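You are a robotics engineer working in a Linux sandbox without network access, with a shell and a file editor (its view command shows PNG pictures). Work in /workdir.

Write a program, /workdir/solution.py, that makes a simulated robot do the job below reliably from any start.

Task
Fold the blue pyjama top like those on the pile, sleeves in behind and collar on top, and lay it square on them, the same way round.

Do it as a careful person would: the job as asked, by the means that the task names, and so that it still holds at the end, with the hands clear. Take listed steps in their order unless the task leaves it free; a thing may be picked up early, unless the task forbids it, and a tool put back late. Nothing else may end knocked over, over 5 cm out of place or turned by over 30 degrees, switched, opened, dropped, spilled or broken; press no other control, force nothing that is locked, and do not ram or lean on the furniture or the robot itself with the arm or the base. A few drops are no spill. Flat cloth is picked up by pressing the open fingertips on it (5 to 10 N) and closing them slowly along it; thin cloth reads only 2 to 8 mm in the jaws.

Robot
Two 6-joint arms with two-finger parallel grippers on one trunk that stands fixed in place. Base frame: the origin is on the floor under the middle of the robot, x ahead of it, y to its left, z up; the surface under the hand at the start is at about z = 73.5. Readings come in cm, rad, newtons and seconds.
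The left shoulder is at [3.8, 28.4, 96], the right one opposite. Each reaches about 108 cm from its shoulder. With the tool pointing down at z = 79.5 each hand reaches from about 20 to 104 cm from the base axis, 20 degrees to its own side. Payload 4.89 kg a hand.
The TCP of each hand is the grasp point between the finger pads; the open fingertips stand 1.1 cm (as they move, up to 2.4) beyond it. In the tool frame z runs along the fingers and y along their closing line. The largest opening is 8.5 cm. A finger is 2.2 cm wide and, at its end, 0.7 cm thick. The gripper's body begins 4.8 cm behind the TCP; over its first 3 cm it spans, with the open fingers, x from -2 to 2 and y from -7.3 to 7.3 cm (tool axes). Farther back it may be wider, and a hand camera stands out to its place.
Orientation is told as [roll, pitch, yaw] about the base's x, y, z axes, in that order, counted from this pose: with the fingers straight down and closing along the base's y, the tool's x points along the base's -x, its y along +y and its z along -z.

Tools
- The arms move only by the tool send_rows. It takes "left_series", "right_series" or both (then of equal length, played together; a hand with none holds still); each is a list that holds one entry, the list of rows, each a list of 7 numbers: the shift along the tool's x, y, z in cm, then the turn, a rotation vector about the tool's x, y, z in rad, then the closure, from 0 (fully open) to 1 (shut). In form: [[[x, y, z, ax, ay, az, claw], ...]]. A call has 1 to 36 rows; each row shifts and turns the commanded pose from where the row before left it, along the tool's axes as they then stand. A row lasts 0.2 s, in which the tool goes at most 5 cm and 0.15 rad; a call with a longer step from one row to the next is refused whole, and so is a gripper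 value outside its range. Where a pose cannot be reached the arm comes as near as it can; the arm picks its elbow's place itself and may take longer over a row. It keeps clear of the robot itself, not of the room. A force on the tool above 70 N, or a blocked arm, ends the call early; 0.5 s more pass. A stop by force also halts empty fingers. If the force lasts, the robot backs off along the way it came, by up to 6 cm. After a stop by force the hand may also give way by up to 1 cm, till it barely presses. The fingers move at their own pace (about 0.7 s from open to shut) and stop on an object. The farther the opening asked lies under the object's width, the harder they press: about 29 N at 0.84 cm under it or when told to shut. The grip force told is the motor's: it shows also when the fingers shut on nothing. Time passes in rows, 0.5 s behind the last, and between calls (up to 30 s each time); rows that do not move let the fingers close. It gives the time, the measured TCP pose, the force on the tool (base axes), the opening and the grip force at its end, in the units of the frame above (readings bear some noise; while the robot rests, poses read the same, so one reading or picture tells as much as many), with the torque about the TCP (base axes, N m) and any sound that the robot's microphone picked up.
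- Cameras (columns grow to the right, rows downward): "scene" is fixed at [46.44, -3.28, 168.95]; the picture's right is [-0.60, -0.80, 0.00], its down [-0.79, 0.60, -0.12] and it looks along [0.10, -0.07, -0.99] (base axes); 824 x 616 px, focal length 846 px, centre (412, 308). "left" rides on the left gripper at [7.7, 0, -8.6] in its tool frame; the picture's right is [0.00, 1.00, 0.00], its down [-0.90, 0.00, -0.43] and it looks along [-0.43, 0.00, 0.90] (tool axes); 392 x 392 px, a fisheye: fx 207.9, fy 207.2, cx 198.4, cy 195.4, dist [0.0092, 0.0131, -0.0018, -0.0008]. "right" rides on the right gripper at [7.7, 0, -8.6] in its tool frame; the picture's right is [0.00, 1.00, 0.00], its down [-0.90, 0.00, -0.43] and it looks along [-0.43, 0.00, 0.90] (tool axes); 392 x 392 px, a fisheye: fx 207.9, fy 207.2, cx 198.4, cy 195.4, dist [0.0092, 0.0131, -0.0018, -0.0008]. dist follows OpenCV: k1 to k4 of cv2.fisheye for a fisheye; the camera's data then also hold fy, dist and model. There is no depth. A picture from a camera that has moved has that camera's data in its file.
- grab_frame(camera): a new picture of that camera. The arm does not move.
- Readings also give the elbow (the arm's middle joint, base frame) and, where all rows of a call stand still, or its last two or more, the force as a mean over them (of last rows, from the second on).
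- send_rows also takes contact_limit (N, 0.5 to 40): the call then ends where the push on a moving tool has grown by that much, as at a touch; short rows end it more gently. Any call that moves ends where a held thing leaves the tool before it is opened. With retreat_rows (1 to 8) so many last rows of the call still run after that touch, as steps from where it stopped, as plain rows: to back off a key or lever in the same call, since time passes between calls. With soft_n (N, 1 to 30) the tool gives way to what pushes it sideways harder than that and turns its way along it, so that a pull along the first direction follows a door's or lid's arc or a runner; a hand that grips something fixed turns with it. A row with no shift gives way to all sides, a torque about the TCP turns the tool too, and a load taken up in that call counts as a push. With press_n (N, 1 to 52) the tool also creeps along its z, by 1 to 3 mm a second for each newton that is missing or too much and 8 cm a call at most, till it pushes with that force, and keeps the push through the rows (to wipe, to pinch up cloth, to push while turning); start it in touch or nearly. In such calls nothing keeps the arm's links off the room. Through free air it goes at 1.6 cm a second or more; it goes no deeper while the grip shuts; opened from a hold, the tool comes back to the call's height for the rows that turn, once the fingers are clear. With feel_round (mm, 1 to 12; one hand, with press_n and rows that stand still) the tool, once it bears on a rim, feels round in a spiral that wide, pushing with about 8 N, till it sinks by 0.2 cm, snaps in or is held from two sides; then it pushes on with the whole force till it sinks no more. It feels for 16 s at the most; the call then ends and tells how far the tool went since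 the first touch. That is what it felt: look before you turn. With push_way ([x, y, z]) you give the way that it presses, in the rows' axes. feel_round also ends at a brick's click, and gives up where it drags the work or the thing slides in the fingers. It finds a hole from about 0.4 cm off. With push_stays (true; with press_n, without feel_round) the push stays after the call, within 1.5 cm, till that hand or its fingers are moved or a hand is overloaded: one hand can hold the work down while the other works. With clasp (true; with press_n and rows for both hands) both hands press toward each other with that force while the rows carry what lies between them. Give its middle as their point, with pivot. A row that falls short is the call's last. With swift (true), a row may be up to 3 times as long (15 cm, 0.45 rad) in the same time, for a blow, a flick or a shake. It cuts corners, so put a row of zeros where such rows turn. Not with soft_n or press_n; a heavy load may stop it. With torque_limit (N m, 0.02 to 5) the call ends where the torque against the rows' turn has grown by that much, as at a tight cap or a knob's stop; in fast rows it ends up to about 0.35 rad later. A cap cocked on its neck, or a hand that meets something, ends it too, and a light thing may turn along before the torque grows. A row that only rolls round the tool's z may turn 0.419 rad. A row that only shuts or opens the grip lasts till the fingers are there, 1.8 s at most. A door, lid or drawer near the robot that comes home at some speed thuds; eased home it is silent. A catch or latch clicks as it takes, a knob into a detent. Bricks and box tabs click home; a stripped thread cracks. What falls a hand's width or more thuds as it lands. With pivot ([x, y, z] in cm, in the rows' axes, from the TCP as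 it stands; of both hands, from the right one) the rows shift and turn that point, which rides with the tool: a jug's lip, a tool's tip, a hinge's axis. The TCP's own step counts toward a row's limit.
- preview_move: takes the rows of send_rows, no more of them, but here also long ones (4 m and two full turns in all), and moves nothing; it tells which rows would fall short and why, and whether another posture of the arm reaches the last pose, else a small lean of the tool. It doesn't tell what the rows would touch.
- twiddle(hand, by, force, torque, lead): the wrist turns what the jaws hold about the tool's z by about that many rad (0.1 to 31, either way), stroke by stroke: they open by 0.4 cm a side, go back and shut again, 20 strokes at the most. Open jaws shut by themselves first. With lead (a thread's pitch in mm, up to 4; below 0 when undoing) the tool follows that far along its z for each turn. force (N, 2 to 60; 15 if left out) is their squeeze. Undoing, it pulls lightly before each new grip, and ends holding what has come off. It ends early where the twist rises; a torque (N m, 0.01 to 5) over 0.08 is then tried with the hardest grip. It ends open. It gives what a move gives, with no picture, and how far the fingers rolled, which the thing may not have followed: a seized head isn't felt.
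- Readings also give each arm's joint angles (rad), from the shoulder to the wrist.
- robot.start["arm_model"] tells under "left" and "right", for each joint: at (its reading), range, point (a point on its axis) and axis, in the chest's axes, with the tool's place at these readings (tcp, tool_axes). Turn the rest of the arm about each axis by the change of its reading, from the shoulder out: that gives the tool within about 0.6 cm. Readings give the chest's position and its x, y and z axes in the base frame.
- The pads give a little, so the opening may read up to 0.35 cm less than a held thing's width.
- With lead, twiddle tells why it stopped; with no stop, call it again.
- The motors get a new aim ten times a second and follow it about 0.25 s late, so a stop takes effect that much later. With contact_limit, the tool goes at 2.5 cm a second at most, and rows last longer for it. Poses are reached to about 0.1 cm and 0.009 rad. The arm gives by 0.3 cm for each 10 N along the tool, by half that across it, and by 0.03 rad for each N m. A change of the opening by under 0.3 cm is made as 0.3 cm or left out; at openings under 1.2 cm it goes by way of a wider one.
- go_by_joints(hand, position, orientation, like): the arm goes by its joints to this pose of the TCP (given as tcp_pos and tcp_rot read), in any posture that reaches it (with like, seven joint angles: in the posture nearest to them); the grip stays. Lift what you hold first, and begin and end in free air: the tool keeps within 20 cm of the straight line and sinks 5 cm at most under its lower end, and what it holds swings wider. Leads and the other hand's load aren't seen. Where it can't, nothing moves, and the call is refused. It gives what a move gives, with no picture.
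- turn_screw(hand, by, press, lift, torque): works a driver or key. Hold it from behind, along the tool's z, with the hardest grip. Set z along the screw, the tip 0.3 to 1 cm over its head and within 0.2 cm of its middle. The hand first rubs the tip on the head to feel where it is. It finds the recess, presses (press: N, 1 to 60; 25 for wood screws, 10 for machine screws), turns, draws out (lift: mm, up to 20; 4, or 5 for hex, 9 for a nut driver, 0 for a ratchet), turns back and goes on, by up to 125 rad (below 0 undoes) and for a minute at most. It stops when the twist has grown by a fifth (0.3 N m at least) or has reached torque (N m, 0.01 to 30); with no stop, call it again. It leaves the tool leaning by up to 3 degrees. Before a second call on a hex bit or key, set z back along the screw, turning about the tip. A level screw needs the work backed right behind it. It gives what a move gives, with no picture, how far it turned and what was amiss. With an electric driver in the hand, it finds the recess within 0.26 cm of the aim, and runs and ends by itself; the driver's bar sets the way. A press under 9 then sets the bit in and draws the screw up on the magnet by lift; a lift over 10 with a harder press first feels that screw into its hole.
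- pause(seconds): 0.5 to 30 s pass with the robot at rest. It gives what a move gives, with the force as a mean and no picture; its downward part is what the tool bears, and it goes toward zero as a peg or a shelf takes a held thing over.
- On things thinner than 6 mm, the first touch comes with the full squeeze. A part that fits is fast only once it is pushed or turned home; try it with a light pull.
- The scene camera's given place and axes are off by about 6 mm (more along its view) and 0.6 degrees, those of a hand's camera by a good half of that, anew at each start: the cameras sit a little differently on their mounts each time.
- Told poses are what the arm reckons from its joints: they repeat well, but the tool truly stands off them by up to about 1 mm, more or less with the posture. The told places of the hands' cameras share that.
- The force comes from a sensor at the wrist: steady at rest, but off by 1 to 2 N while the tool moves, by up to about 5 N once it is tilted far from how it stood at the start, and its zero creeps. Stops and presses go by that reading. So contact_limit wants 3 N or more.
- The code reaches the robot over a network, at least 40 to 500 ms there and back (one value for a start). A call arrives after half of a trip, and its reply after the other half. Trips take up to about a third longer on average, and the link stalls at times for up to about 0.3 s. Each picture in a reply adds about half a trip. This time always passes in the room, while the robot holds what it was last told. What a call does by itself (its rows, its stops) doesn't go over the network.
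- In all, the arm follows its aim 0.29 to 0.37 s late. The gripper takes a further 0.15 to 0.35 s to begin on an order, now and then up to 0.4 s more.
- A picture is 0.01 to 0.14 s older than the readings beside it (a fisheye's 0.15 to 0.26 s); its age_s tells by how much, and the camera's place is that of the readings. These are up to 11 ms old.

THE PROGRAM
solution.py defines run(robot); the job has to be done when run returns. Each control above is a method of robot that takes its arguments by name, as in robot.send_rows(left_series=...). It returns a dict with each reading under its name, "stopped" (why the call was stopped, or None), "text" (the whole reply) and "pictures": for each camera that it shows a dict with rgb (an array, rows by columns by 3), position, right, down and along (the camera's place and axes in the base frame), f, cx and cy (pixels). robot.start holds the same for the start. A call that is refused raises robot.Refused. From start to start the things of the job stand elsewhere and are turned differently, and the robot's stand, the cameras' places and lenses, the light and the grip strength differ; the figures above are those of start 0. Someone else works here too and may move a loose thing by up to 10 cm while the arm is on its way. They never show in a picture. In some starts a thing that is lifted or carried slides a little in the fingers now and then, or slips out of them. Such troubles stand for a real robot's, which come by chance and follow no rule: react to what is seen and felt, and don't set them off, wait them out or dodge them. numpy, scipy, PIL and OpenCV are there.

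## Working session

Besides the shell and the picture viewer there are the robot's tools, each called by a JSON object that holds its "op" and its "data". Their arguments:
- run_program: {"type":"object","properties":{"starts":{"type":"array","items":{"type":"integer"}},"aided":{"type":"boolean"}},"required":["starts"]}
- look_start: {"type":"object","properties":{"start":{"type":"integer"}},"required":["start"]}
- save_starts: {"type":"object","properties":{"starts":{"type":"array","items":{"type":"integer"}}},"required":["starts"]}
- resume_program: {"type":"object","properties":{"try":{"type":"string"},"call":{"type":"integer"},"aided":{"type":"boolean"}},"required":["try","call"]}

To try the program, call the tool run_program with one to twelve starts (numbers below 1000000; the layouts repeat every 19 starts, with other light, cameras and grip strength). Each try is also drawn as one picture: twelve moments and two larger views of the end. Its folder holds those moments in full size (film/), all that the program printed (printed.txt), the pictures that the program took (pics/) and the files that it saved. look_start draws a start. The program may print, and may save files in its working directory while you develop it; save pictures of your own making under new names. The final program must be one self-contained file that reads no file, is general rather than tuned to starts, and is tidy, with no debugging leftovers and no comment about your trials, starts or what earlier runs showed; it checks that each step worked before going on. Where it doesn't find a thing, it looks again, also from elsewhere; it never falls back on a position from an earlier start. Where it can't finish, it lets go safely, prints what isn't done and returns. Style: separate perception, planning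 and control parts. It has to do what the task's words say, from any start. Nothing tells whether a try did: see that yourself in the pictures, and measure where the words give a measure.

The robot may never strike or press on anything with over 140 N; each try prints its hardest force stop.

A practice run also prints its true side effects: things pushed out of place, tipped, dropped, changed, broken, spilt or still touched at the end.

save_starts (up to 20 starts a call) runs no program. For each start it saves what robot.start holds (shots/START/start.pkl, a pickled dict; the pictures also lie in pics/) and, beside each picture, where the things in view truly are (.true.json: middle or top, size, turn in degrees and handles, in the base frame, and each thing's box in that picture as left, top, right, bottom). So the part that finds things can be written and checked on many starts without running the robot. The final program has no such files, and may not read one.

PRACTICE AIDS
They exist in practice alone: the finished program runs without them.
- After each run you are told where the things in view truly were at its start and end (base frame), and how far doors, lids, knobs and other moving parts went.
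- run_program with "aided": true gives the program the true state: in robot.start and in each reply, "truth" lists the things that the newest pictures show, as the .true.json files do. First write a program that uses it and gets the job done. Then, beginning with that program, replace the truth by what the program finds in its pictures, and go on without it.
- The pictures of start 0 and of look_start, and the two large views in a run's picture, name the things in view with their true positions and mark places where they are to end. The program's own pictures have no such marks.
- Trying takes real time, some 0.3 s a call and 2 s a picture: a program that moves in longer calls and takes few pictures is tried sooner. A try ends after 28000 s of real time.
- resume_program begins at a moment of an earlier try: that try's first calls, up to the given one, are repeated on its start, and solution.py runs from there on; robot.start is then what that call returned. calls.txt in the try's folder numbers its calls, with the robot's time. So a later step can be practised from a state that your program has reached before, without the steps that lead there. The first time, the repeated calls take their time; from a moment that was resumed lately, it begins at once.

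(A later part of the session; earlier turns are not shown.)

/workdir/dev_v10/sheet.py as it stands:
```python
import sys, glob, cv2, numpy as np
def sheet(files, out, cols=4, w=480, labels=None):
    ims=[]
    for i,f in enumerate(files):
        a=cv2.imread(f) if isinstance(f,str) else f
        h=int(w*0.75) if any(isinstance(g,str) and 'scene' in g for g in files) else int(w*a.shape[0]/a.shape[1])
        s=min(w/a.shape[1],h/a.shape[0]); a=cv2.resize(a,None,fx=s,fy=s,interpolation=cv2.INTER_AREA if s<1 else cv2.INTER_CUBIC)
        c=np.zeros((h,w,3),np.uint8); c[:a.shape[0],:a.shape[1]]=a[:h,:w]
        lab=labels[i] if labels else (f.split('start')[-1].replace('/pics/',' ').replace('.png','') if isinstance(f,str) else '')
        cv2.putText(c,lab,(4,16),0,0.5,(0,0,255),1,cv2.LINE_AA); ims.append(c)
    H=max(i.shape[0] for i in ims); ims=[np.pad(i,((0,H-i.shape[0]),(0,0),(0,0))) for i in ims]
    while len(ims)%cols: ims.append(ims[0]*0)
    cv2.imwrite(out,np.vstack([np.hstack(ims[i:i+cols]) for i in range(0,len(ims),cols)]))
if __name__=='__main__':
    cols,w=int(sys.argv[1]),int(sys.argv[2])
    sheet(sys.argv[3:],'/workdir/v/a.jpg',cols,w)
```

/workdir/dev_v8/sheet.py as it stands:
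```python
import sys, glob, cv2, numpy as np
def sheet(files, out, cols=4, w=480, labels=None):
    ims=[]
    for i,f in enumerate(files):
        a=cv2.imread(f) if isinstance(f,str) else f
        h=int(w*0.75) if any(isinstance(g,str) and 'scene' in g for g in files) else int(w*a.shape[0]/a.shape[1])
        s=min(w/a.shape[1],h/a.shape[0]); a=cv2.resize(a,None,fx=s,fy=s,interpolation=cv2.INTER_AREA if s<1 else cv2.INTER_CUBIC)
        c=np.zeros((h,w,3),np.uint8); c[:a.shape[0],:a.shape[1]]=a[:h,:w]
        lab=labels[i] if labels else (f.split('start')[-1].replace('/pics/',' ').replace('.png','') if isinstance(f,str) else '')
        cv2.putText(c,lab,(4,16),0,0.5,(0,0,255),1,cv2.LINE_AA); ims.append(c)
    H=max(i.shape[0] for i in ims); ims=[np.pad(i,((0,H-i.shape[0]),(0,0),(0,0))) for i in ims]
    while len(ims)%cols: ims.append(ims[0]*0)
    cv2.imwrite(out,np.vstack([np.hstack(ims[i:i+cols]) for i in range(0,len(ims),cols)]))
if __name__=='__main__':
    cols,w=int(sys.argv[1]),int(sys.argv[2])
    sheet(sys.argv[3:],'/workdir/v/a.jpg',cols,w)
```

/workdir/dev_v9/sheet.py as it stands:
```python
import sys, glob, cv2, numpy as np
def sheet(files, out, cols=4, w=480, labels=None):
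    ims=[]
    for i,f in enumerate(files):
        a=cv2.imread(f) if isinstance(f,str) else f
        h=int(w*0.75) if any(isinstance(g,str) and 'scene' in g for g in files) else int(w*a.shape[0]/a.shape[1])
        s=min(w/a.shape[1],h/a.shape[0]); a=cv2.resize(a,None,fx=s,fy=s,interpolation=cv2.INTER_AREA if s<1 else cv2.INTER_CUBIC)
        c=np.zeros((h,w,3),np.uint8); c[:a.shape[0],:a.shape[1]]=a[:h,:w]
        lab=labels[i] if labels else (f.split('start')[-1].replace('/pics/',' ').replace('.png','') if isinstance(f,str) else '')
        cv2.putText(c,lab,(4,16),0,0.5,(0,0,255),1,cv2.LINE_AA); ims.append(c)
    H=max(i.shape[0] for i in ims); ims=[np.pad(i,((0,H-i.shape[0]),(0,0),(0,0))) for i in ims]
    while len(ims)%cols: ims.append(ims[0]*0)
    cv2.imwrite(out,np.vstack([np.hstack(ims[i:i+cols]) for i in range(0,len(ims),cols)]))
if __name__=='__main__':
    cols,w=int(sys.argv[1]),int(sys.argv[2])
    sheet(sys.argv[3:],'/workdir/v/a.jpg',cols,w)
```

```bash
cd /workdir/dev; cat e_job.py
```

```text
# --------------------------------------------------------------------------- the job

class Eyes:
    """Takes the hands' cameras to where they see the table, the pile and the top."""

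    STANDS = (((50, 5), (50, -58)), ((62, 20), (52, -85)), ((62, -8), (36, -92)))

    def __init__(self, arms, room):
        self.arms, self.room = arms, room
        self.where = None

    def look(self, spot, height, z, yaw=0.0, slant=0.0, hand="right"):
        self.arms.travel({hand: self.room.viewpoint(hand, spot, height, yaw, slant)}, settle=2)
        return TopView(self.arms.picture(hand), z)

    def survey(self):
        """Finds the table with the things on it, the pile and the loose top."""
        cameras, places = [], []
        for stands in self.STANDS:
            self.arms.travel({hand: self.room.eased(hand, pose(xy, TABLE_Z + 48, gap=JAW))
                              for hand, xy in zip(HANDS, stands)}, settle=2)
            cameras += [self.arms.picture(hand) for hand in HANDS]
            try:
                self.room.furnish(Table(cameras))
            except Missed:
                continue
            for camera in cameras[-2:]:
                for shape in TopView(camera, TABLE_Z + 3).shapes(self.room.table.top(3.0)):
                    if shape.whole and all(distance(shape.centre, other.centre) > 12 for other in places):
                        places.append(shape)
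            if len(places) >= 2 and any(self._measure_pile(shape.centre)
                                        for shape in sorted(places, key=squareness, reverse=True)):
                break
        else:
            raise Trouble("the pile and the loose top were not both found")
        self.where = max(places, key=lambda shape: (distance(shape.centre, self.room.pile.centre) > 15, shape.area)).centre
        for polygon in self.room.table.things:
            spot = min(rim(polygon), key=lambda point: distance(point, self.where))
            hand = min(HANDS, key=lambda h: distance(self.room.arms[h].base[:2], spot))
            cameras.append(self.look(spot, 36, TABLE_Z, hand=hand).camera)
        self.room.furnish(Table(cameras))

    def _folded_top(self, spot, z, height=31, yaw=0.0, slant=0.0):
        view = self.look(spot, height, z, yaw, slant)
        shapes = [shape for shape in view.shapes() if looks_folded(shape) and distance(shape.centre, spot) < 15]
        return (view.camera, shapes[0]) if shapes else None

    def _measure_pile(self, spot):
        """Looks at the pile from several sides, which also tells its height and how the camera sits."""
        z = TABLE_Z + 3.4
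        for _ in range(2):
            first = self._folded_top(spot, z)
            if first is None:
                return False
            spot, moon = first[1].centre, first[1].mark_places()[0]
            views = [self._folded_top(spot, z, 33, slant=slant) for slant in (0.5, -0.5)]
            views += [self._folded_top(spot - 6.0 * direction(yaw), z, yaw=yaw) for yaw in (-1.9, 1.3)]
            views = [view for view in views if view and distance(view[1].mark_places()[0], moon) < 2.0]
            if len(views) >= 3:
                self.arms.mount["right"], z = triangulate(*zip(first, *views), z)
                print("MOUNT", len(views), self.arms.mount["right"] * [1, 1, 1, 57, 57, 57, 100], "%.2f" % z); pickle.dump([v[0].data for v in [first] + views], open("calib.pkl", "wb"))  #DEV
                break
        return self.check_pile(spot, z + 0.8)

    def check_pile(self, spot, top):
        """Measures where the pile lies now; tells whether it was found."""
        seen = self._folded_top(spot, top - 0.8)
        if seen:
            self.room.pile = Pile(seen[1], top)
            P = self.room.pile; print("PILE", P.centre, "%.1f" % np.degrees(heading(P.frame.up)), "%.1f x %.1f top %.1f" % (P.length, P.width, top), [(x["centre"], x.get("yaw")) for x in truth(self.arms.last_frame, "folded pyjama top")])  #DEV
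        return seen is not None

    def pile_top(self):
        """The outline of the pile together with what lies on it."""
        pile = self.room.pile
        view = self.look(pile.centre, 34, pile.top + 0.3)
        shapes = [shape for shape in view.shapes() if pile.block.beside(shape.points).min() < 0]
        if not shapes:
            raise Trouble("the pile is not to be seen")
        SEEN(self, view, shapes[0])  #DEV
        return shapes[0]

    def top(self, height=40, z=TABLE_Z + 0.3):
        """The outline of the loose top, looked for where it was last and then all over the table."""
        table, spot = self.room.table, self.where
        elsewhere = [np.array([table.near + 25, y]) for y in (-15, -50, 10, -80)]
        for attempt in range(7):
            view = self.look(spot, height + 2 * min(attempt, 3), z)
            shapes = [shape for shape in view.shapes(table.top(8.0) & ~self.room.pile.hidden(view)) if shape.area > 180]
            if shapes:
                shape = min(shapes, key=lambda s: distance(s.centre, spot))
                if shape.whole and distance(shape.centre, spot) < 12:
                    self.where = shape.centre
                    SEEN(self, view, shape)  #DEV
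                    return shape
                spot = shape.centre
            elif elsewhere:
                spot = elsewhere.pop(0)
        raise Hidden("the loose top is not to be seen")


class Job:
    """Spreads the top face down, folds its sides in and its shoulders over, and draws it onto the pile."""

    ATTEMPTS = 3

    def __init__(self, robot):
        self.room = Room(robot.start)
        self.arms = Arms(robot, self.room)
        self.eyes = Eyes(self.arms, self.room)
        self.site, self.landing, self.last_held, self.towed = None, None, [], False

    def approach(self, shape, alternatives):
        """Brings the fingers over the cloth for the first list of strokes that the arms can do; returns the plan."""
        plan = next(filter(None, map(self.room.assign, alternatives)), None)
        if plan is None:
            raise OutOfReach("the arms cannot reach the cloth where they would have to")
        MARK(self.eyes, plan)  #DEV
        self.arms.hover(plan)
        hand = max(plan)
        if has_moved(shape, TopView(self.arms.picture(hand), shape.z, jaws_open=False), plan[hand][0].spot):
            raise Missed("the top has been moved")
        return plan

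    def take(self, shape, alternatives):
        """Pinches the cloth, and returns the hands' paths."""
        plan = self.approach(shape, alternatives)
        self.arms.pinch(plan)
        return {hand: poses for hand, (_, poses) in plan.items()}

    def move(self, shape, alternatives, opening=1.8):
        """Takes the cloth, carries it and lets go. A miss shows in the next look, so it is only reported."""
        try:
            paths = self.take(shape, alternatives)
        except Missed as reason:
            print("Trying again: %s." % reason)
            return False
        held = self.arms.carry(paths)
        self.arms.release(paths, opening)
        return held

    def fetch(self, shape):
        """Brings the top to the landing with one hand."""
        corners = sorted(loose_corners(shape), key=lambda corner: -corner[3])
        self.move(shape, ([fetch(loose_grip(shape, corner), self.landing)] for corner in corners))
        self.eyes.where = self.landing.at(20.0)

    def clear_pile(self):
        """Lifts the top off the pile by the corner that stands out most, and brings it to the landing."""
        pile, shape = self.room.pile, self.eyes.pile_top()
        corner = shape.outline[np.argmax(np.linalg.norm(shape.outline - pile.centre, axis=1))]
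        inward = unit(pile.centre - corner)
        height = (pile.top - TABLE_Z + 0.3) * (pile.block.beside(corner + 5.5 * inward) < 0.5)
        self.move(shape, [[fetch(Grip(corner + 3.0 * inward, inward, opening=4.5, height=height), self.landing)]])
        self.eyes.check_pile(pile.centre, pile.top)
        self.eyes.where = self.landing.at(20.0)

    def find_top(self):
        try:
            return self.eyes.top()
        except Hidden:
            if not self.towed:
                raise
        self.clear_pile()
        return self.eyes.top()

    def stretch_out(self, shape):
        """Hangs the heap up by its two outermost corners, draws it taut and lays it down away from the robot."""
        pairs = outermost_pairs(shape, self.last_held)[:3]
        paths = self.take(shape, (heap_stretch(shape, pair, self.landing, shift) for pair in pairs for shift in (0, 5, -5)))
        self.arms.carry({hand: path[:4] for hand, path in paths.items()}, step=4.8)
        between = paths["left"][4][:2] - paths["right"][4][:2]
        wider = unit(between) * (self.arms.stretch() - np.linalg.norm(between)) / 2
        paths = {hand: [self.room.eased(hand, changed(p, xy=p[:2] + side * wider)) for p in paths[hand][3:]]
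                 for hand, side in zip(HANDS, (1, -1))}
        self.arms.carry(paths)
        self.arms.release(paths)
        self.last_held, self.eyes.where = [path[-1][:2] for path in paths.values()], self.landing.at(20.0)

    def lay_by_hem(self, top, hem):
        """Lifts the top by its hem and lays it down with its face below; returns the way that its collar then points."""
        for frame in stages(self.room, self.site, -hem[0].up if top.face_up() else hem[0].up):
            strokes = hem_lift(hem, top.face_up(), frame)
            if self.room.assign(strokes):
                self.eyes.where = frame.at(21.0)
                return frame.up if self.move(top.shape, [strokes]) else None
        raise OutOfReach("the arms cannot reach the hem")

    def draw_aside(self, top, side):
        """Draws the flat top to the left into the site, or to the right toward the landing; tells whether it could.

        A sleeve that lies under the other side is freed first, and the draw pulls it out.
        """
        frames = [self.site] if side > 0 else landings(self.room, self.site)
        stations = side_stations(self.room.table, top.shape, top.frame, side)
        try:
            if not top.sleeve_out(-side) and self.room.assign([sleeve_lift(top, -side)]):
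                print("PEEL", -side)  #DEV
                self.move(top.shape, [[sleeve_lift(top, -side)]])
            self.move(top.shape, (side_draw(top, side, stations, frame) for frame in frames))
        except OutOfReach:
            return False
        self.eyes.where = frames[0].at(21.0)
        return True

    def lies_flat(self, top):
        """Whether it lies smooth and face down, in or near the site."""
        hanging = excess(self.room.table.near + 1.0 - top.frame.origin[0]) * 3
        along, across = self.site.of(top.frame.origin)
        print("FLAT", top.frame.origin, "%.2f" % heading(top.frame.up), "L %.1f w %.1f flat %.3f marks %d" % (top.length, top.width, top.flatness(), len(top.shape.marks)), top.shape.sleeve_tip(top.frame, 1), top.shape.sleeve_tip(top.frame, -1))  #DEV
        return (not top.shape.marks and top.flatness() > 0.85 and top.length > TOP_LENGTH - 1.8 - hanging
                and top.frame.up @ self.site.up > 0.97 and abs(along) < 5.0 and -18.0 < across < 5.0)

    def spread(self):
        """Lays the top flat and face down in the site, with its sleeves out, and returns its measures."""
        expected, hem_lifts, returns = None, 0, 0
        for _ in range(30):
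            shape = self.find_top()
            hem = find_hem(shape, expected)
            top, expected = hem and Garment(shape, hem[0].up, 22.0), self.site.up
            try:
                if top and self.lies_flat(top):
                    side = 1 if self.site.of(top.frame.origin)[1] < -3.5 else -1
                    returns += side < 0
                    if side < 0 and (all(map(top.sleeve_out, (1, -1))) or returns > 2) or not self.draw_aside(top, side):
                        return top
                elif top and hem_lifts < 4:
                    hem_lifts += 1
                    expected = self.lay_by_hem(top, hem)
                else:
                    hem_lifts = 0
                    self.stretch_out(shape)
            except OutOfReach:
                self.fetch(shape)
            except Missed as reason:
                print("Trying again: %s." % reason)
        raise Trouble("the top could not be spread flat")

    def fold_side(self, frame, shape, side):
        """Turns one side with its sleeve in, and returns the top's frame and outline after that."""
        width = self.room.pile.width
        for _ in range(4):
            stations = [station for station in side_stations(self.room.table, shape, frame, side)
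                        if side * frame.of(shape.edge(frame.at(station), side * frame.across))[1] > width / 2 + 3.0]
            if not stations:
                return frame, shape
            self.move(shape, (side_fold(shape, frame, side, width, some)
                              for hands in (2, 1) for some in itertools.combinations(stations, hands)))
            before, shape = shape, self.eyes.top()
            frame = followed(frame, before, shape, -side)
            print("SIDE", side, extents(frame.of(shape.points), np.arange(3, 40, 4), 0)[:, (side + 1) // 2])  #DEV
        raise Spoilt("a side does not stay folded in")

    def free_shoulders(self, strip):
        """Slides the strip back where it lies too close to a thing for the fingers, and returns it as it then lies."""
        for _ in range(2):
            if cramp(self.room, strip) < 0.4:
                break
            print("CRAMP %.1f" % cramp(self.room, strip), strip.frame.at(strip.length))  #DEV
            try:
                self.arms.slide(self.approach(strip.shape, [slide_back(self.room, strip)]))
            except (Missed, OutOfReach) as reason:
                print("Could not slide the top back: %s." % reason)
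            strip = Garment(self.eyes.top(), strip.frame.up, 34.0)
        return strip

    def fold_over(self, frame, shape):
        """Brings the shoulders over the hem, and returns the packet."""
        for _ in range(3):
            strip = self.free_shoulders(Garment(shape, frame.up, 34.0))
            print("STRIP", strip.frame.origin, "%.2f L %.1f w %.1f" % (heading(strip.frame.up), strip.length, strip.width))  #DEV
            self.move(strip.shape, [collar_fold(self.room, strip, self.room.pile.length + 0.1)])
            self.eyes.where = strip.frame.at(12.0)
            shape = self.eyes.top(30, TABLE_Z + 1.5)
            if np.ptp(frame.of(shape.points)[:, 0]) < 0.85 * TOP_LENGTH:
                packet = Packet(shape, -frame.up)
                print("PACKET", packet.frame.origin, "%.2f L %.1f w %.1f" % (heading(packet.frame.up), packet.length, packet.width), "marks", packet.marks.mean(0), packet.faults(self.room.pile))  #DEV
                if len(packet.marks) < 5:
                    raise Spoilt("the front of the folded top is not on top")
                return packet
            shape = self.eyes.top()
        raise Spoilt("the shoulders do not stay folded over")

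    def fold(self):
        top = self.spread()
        frame, shape = top.frame, top.shape
        for side in (-1, 1):
            frame, shape = self.fold_side(frame, shape, side)
        return self.fold_over(frame, shape)

    def goal(self, packet):
        return Frame(self.room.pile.frame.at(-packet.length / 2), self.room.pile.frame.up)

    def stack(self, packet):
        """Draws the packet onto the pile. Where the fingers miss or lose it, it is looked for and taken anew."""
        for _ in range(3):
            self.eyes.check_pile(self.room.pile.centre, self.room.pile.top)
            self.towed = True
            if self.move(packet.shape, Tow(self.room, packet, self.goal(packet)).climbs(), 2.4):
                return packet
            shape = self.eyes.top(30, TABLE_Z + 1.5)
            frame = packet.found_in(shape, shape.centre)
            packet = frame and Packet(shape, frame.up)
            if not packet or packet.faults(self.room.pile):
                break
        raise Spoilt("the folded top did not get onto the pile")

    def set_square(self, packet):
        """Checks how the packet lies on the pile, and pulls it into place if it is off."""
        pile, goal = self.room.pile, self.goal(packet)
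        for pulls_left in (2, 1, 0):
            shape = self.eyes.pile_top()
            frame = packet.found_in(shape, goal.at(*packet.marks[0]))
            STACKED(self, packet, frame, goal, shape)  #DEV
            if frame is None:
                raise Spoilt("the top does not lie smooth on the pile")
            frame = beside(frame, -Tow.SHEAR)
            off = max(pile.overhang(shape), packet.miss(frame, goal) - 0.7)
            pulls = nudges(packet, frame, goal, pile) if off > 2.7 and pulls_left else []
            if not pulls:
                break
            try:
                self.move(shape, pulls, 2.4)
            except OutOfReach:
                break
        if off > 2.9:
            raise Spoilt("the top does not lie square on the pile")

    def attempt(self, last):
        """Folds the top and stacks it. A poor fold is undone, except in the last attempt."""
        packet = self.fold()
        faults = packet.faults(self.room.pile)
        if faults and not last:
            raise Spoilt(faults[0])
        self.set_square(self.stack(packet))
        SIDEVIEWS(self)  #DEV
        if faults:
            raise Trouble("the top is not folded neatly: " + faults[0])

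    def run(self):
        self.eyes.survey()
        self.site = choose_site(self.room)
        self.landing = landings(self.room, self.site)[0]
        T = self.room.table; print("SITE", self.site.origin, heading(self.site.up), "table", np.array([T.near, T.far, T.left]), [(t.min(0), t.max(0)) for t in T.things])  #DEV
        for _ in range(self.ATTEMPTS - 1):
            try:
                return self.attempt(last=False)
            except (Spoilt, Missed) as reason:
                print("Starting over: %s." % reason)
        return self.attempt(last=True)


def run(robot):
    job = Job(robot)
    try:
        job.run()
    except (Trouble, robot.Refused) as reason:
        print("Not done: %s." % reason)
        job.arms.let_go()
    job.arms.park()
```

```bash
cd /workdir/dev; cat rows.py; grep -v '^  mv' ../runs/030_start201/log.txt | cut -c1-200; echo; grep -v '^  mv' ../runs/029_start224/log.txt | cut -c1-200; python3 - <<'E'
import cv2,glob
from sheet import sheet
ims,labs=[],[]
for d in ('030_start201','029_start224'):
    fs=sorted(glob.glob(f'/workdir/runs/{d}/o_[0-9]*.png'),key=lambda f:int(f.split('_')[-1][:-4]))
    for f in fs[-7:-1]:
        ims.append(cv2.imread(f)); labs.append(d[-3:]+'/'+f.split('_')[-1][:-4])
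sheet(ims,'/workdir/v/a.jpg',4,470,labs)
E
```

```text
# rows.py RUN "starts" "tags" W [crop]
import sys,cv2,numpy as np,os
from sheet import sheet
run,starts,tags,w=sys.argv[1],sys.argv[2].split(),sys.argv[3].split(),int(sys.argv[4])
crop=int(sys.argv[5]) if len(sys.argv)>5 else 0
cols=int(sys.argv[6]) if len(sys.argv)>6 else len(tags)
ims,labs=[],[]
for s in starts:
    for t in tags:
        t,_,c=t.partition(':'); c=int(c) if c else crop
        f=f'/workdir/runs/{run}_start{s}/'+(t if t[0]=='k' else 'o_'+t)+'.png'
        a=cv2.imread(f) if os.path.exists(f) else np.zeros((640,640,3),np.uint8)
        if c: a=a[c:-c,c:-c]
        a=np.clip((a/255.0)**0.8*275,0,255).astype(np.uint8)
        ims.append(a); labs.append(f'{s}/{t}')
sheet(ims,'/workdir/v/'+(sys.argv[7] if len(sys.argv)>7 else 'a')+'.jpg',cols,w,labs)
MOUNT 4 [-0.17 -0.07 -0.1   0.33 -0.21 -0.28 -1.34] 77.14
PILE [ 63.04 -69.01] 0.8 22.7 x 18.7 top 77.9 []
SITE [ 35. -20.] 0.0 table [ 34.  103.2  28. ] [(array([74.16, -8.69]), array([103.37,  27.7 ]))]
VIEW 1 area 277 [ 52.85 -12.56] []
PLAN twists 1 cost 0.22
VIEW 2 area 885 [ 59.35 -29.17] []
FLAT [ 44.84 -28.77] 0.02 L 28.0 w 30.8 flat 0.511 marks 2 [26.47 19.76] [ 24.4  -23.81]
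PLAN twists 1 cost 1.37
PLAN twists 1 cost 1.37
VIEW 3 area 1383 [ 55.84 -31.51] []
FLAT [ 35.   -32.07] 0.03 L 42.8 w 32.0 flat 0.940 marks 0 [30.29 20.28] [ 34.77 -19.69]
PLAN twists 1 cost 0.02
PEEL -1
PLAN twists 1 cost 0.02
PLAN twists 1 cost 0.03
VIEW 4 area 1394 [ 55.92 -21.76] []
FLAT [ 34.79 -21.22] -0.03 L 43.1 w 31.8 flat 0.944 marks 0 [31.44 21.09] [ 33.84 -22.46]
PLAN twists 1 cost 0.16
VIEW 5 area 1102 [ 55.9  -18.04] []
SIDE -1 [-8.85 -9.15 -9.45 -9.57 -9.68 -9.58 -9.49 -9.6  -9.51 -8.22]
PLAN twists 1 cost 0.13
VIEW 6 area 790 [ 55.35 -22.77] []
SIDE 1 [8.77 8.99 9.22 9.23 9.25 9.27 9.28 9.11 9.32 9.14]
STRIP [ 34.11 -21.71] -0.05 L 43.9 w 18.5
INSET 0.0 drawn 5.9
PLAN twists 1 cost 0.63
VIEW 7 area 415 [ 49.   -22.18] []
PACKET [ 59.8 -22.5] -3.14 L 23.2 w 19.4 marks [10.5  -0.59] []
PILE [ 63.08 -69.01] 0.8 22.6 x 18.7 top 77.9 []
TOW cost 5.69 n 101 [-0.01  0.42  1.55  5.2  14.4  35.7  67.88 90.66] lever 34.6 trim -0.8
PLAN twists 1 cost 1.18
VIEW 8 area 440 [ 62.84 -69.19] []
STACK union [-11.37 -10.52] [11.45 10.73] ('miss 0.9', array([ 0.1 , -0.42]), 'turn -2.5') over 1.4

MOUNT 4 [ 0.02  0.13 -0.01  0.31 -0.34  0.06 -0.1 ] 77.19
PILE [ 65.56 -72.11] -15.0 22.7 x 18.7 top 78.0 []
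SITE [ 38.2 -12. ] 0.0 table [ 39.2 109.   12.8] [(array([ 79.7 , -23.87]), array([109.09,  12.41]))]
VIEW 1 area 266 [ 64.22 -24.54] []
PLAN twists 1 cost 0.20
VIEW 2 area 895 [ 65.87 -23.33] []
FLAT [ 51.4  -22.28] 0.00 L 27.8 w 30.6 flat 0.525 marks 3 [25.25 19.81] [ 23.53 -25.39]
PLAN twists 1 cost 1.36
PLAN twists 1 cost 1.36
VIEW 3 area 1382 [ 60.19 -23.11] []
FLAT [ 39.2  -23.55] 0.01 L 42.5 w 31.2 flat 0.968 marks 0 [31.76 23.88] [ 33.7  -20.56]
PLAN twists 1 cost 0.02
PEEL -1
PLAN twists 1 cost 0.02
PLAN twists 1 cost 0.23
VIEW 4 area 1440 [ 60.12 -14.  ] []
FLAT [ 38.46 -13.47] -0.02 L 43.5 w 31.4 flat 0.950 marks 0 [32.97 23.89] [ 32.95 -24.53]
PLAN twists 1 cost 0.13
VIEW 5 area 1090 [59.78 -9.36] []
SIDE -1 [-8.25 -8.55 -8.66 -8.77 -8.87 -8.77 -8.67 -8.77 -8.48 -7.58]
PLAN twists 1 cost 0.31
VIEW 6 area 762 [ 59.29 -14.81] []
SIDE 1 [8.12 9.05 9.18 9.31 9.44 9.37 9.3  9.43 9.36 9.29]
CRAMP 1.3 [ 81.68 -15.51]
PLAN twists 1 cost 0.07
VIEW 7 area 757 [ 57.72 -14.62] []
STRIP [ 36.33 -14.18] -0.02 L 43.8 w 18.2
INSET 0.0 drawn 8.8
PLAN twists 1 cost 0.58
VIEW 8 area 407 [ 54.59 -13.6 ] []
PACKET [ 65.04 -13.9 ] 3.12 L 22.9 w 19.5 marks [10.02  0.74] []
PILE [ 65.57 -72.13] -14.6 22.8 x 18.6 top 78.0 []
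TOW cost 25.86 n 95 [  0.55   3.28  10.5   32.18  58.7   76.58  92.91 104.25] lever 35.1 trim -4.5
PLAN twists 1 cost 0.43
VIEW 9 area 412 [ 64.56 -71.4 ] []
STACK union [-12.26  -9.95] [11.04 11.44] ('miss 0.8', array([-0.43, -0.09]), 'turn 1.9') over 2.1
```

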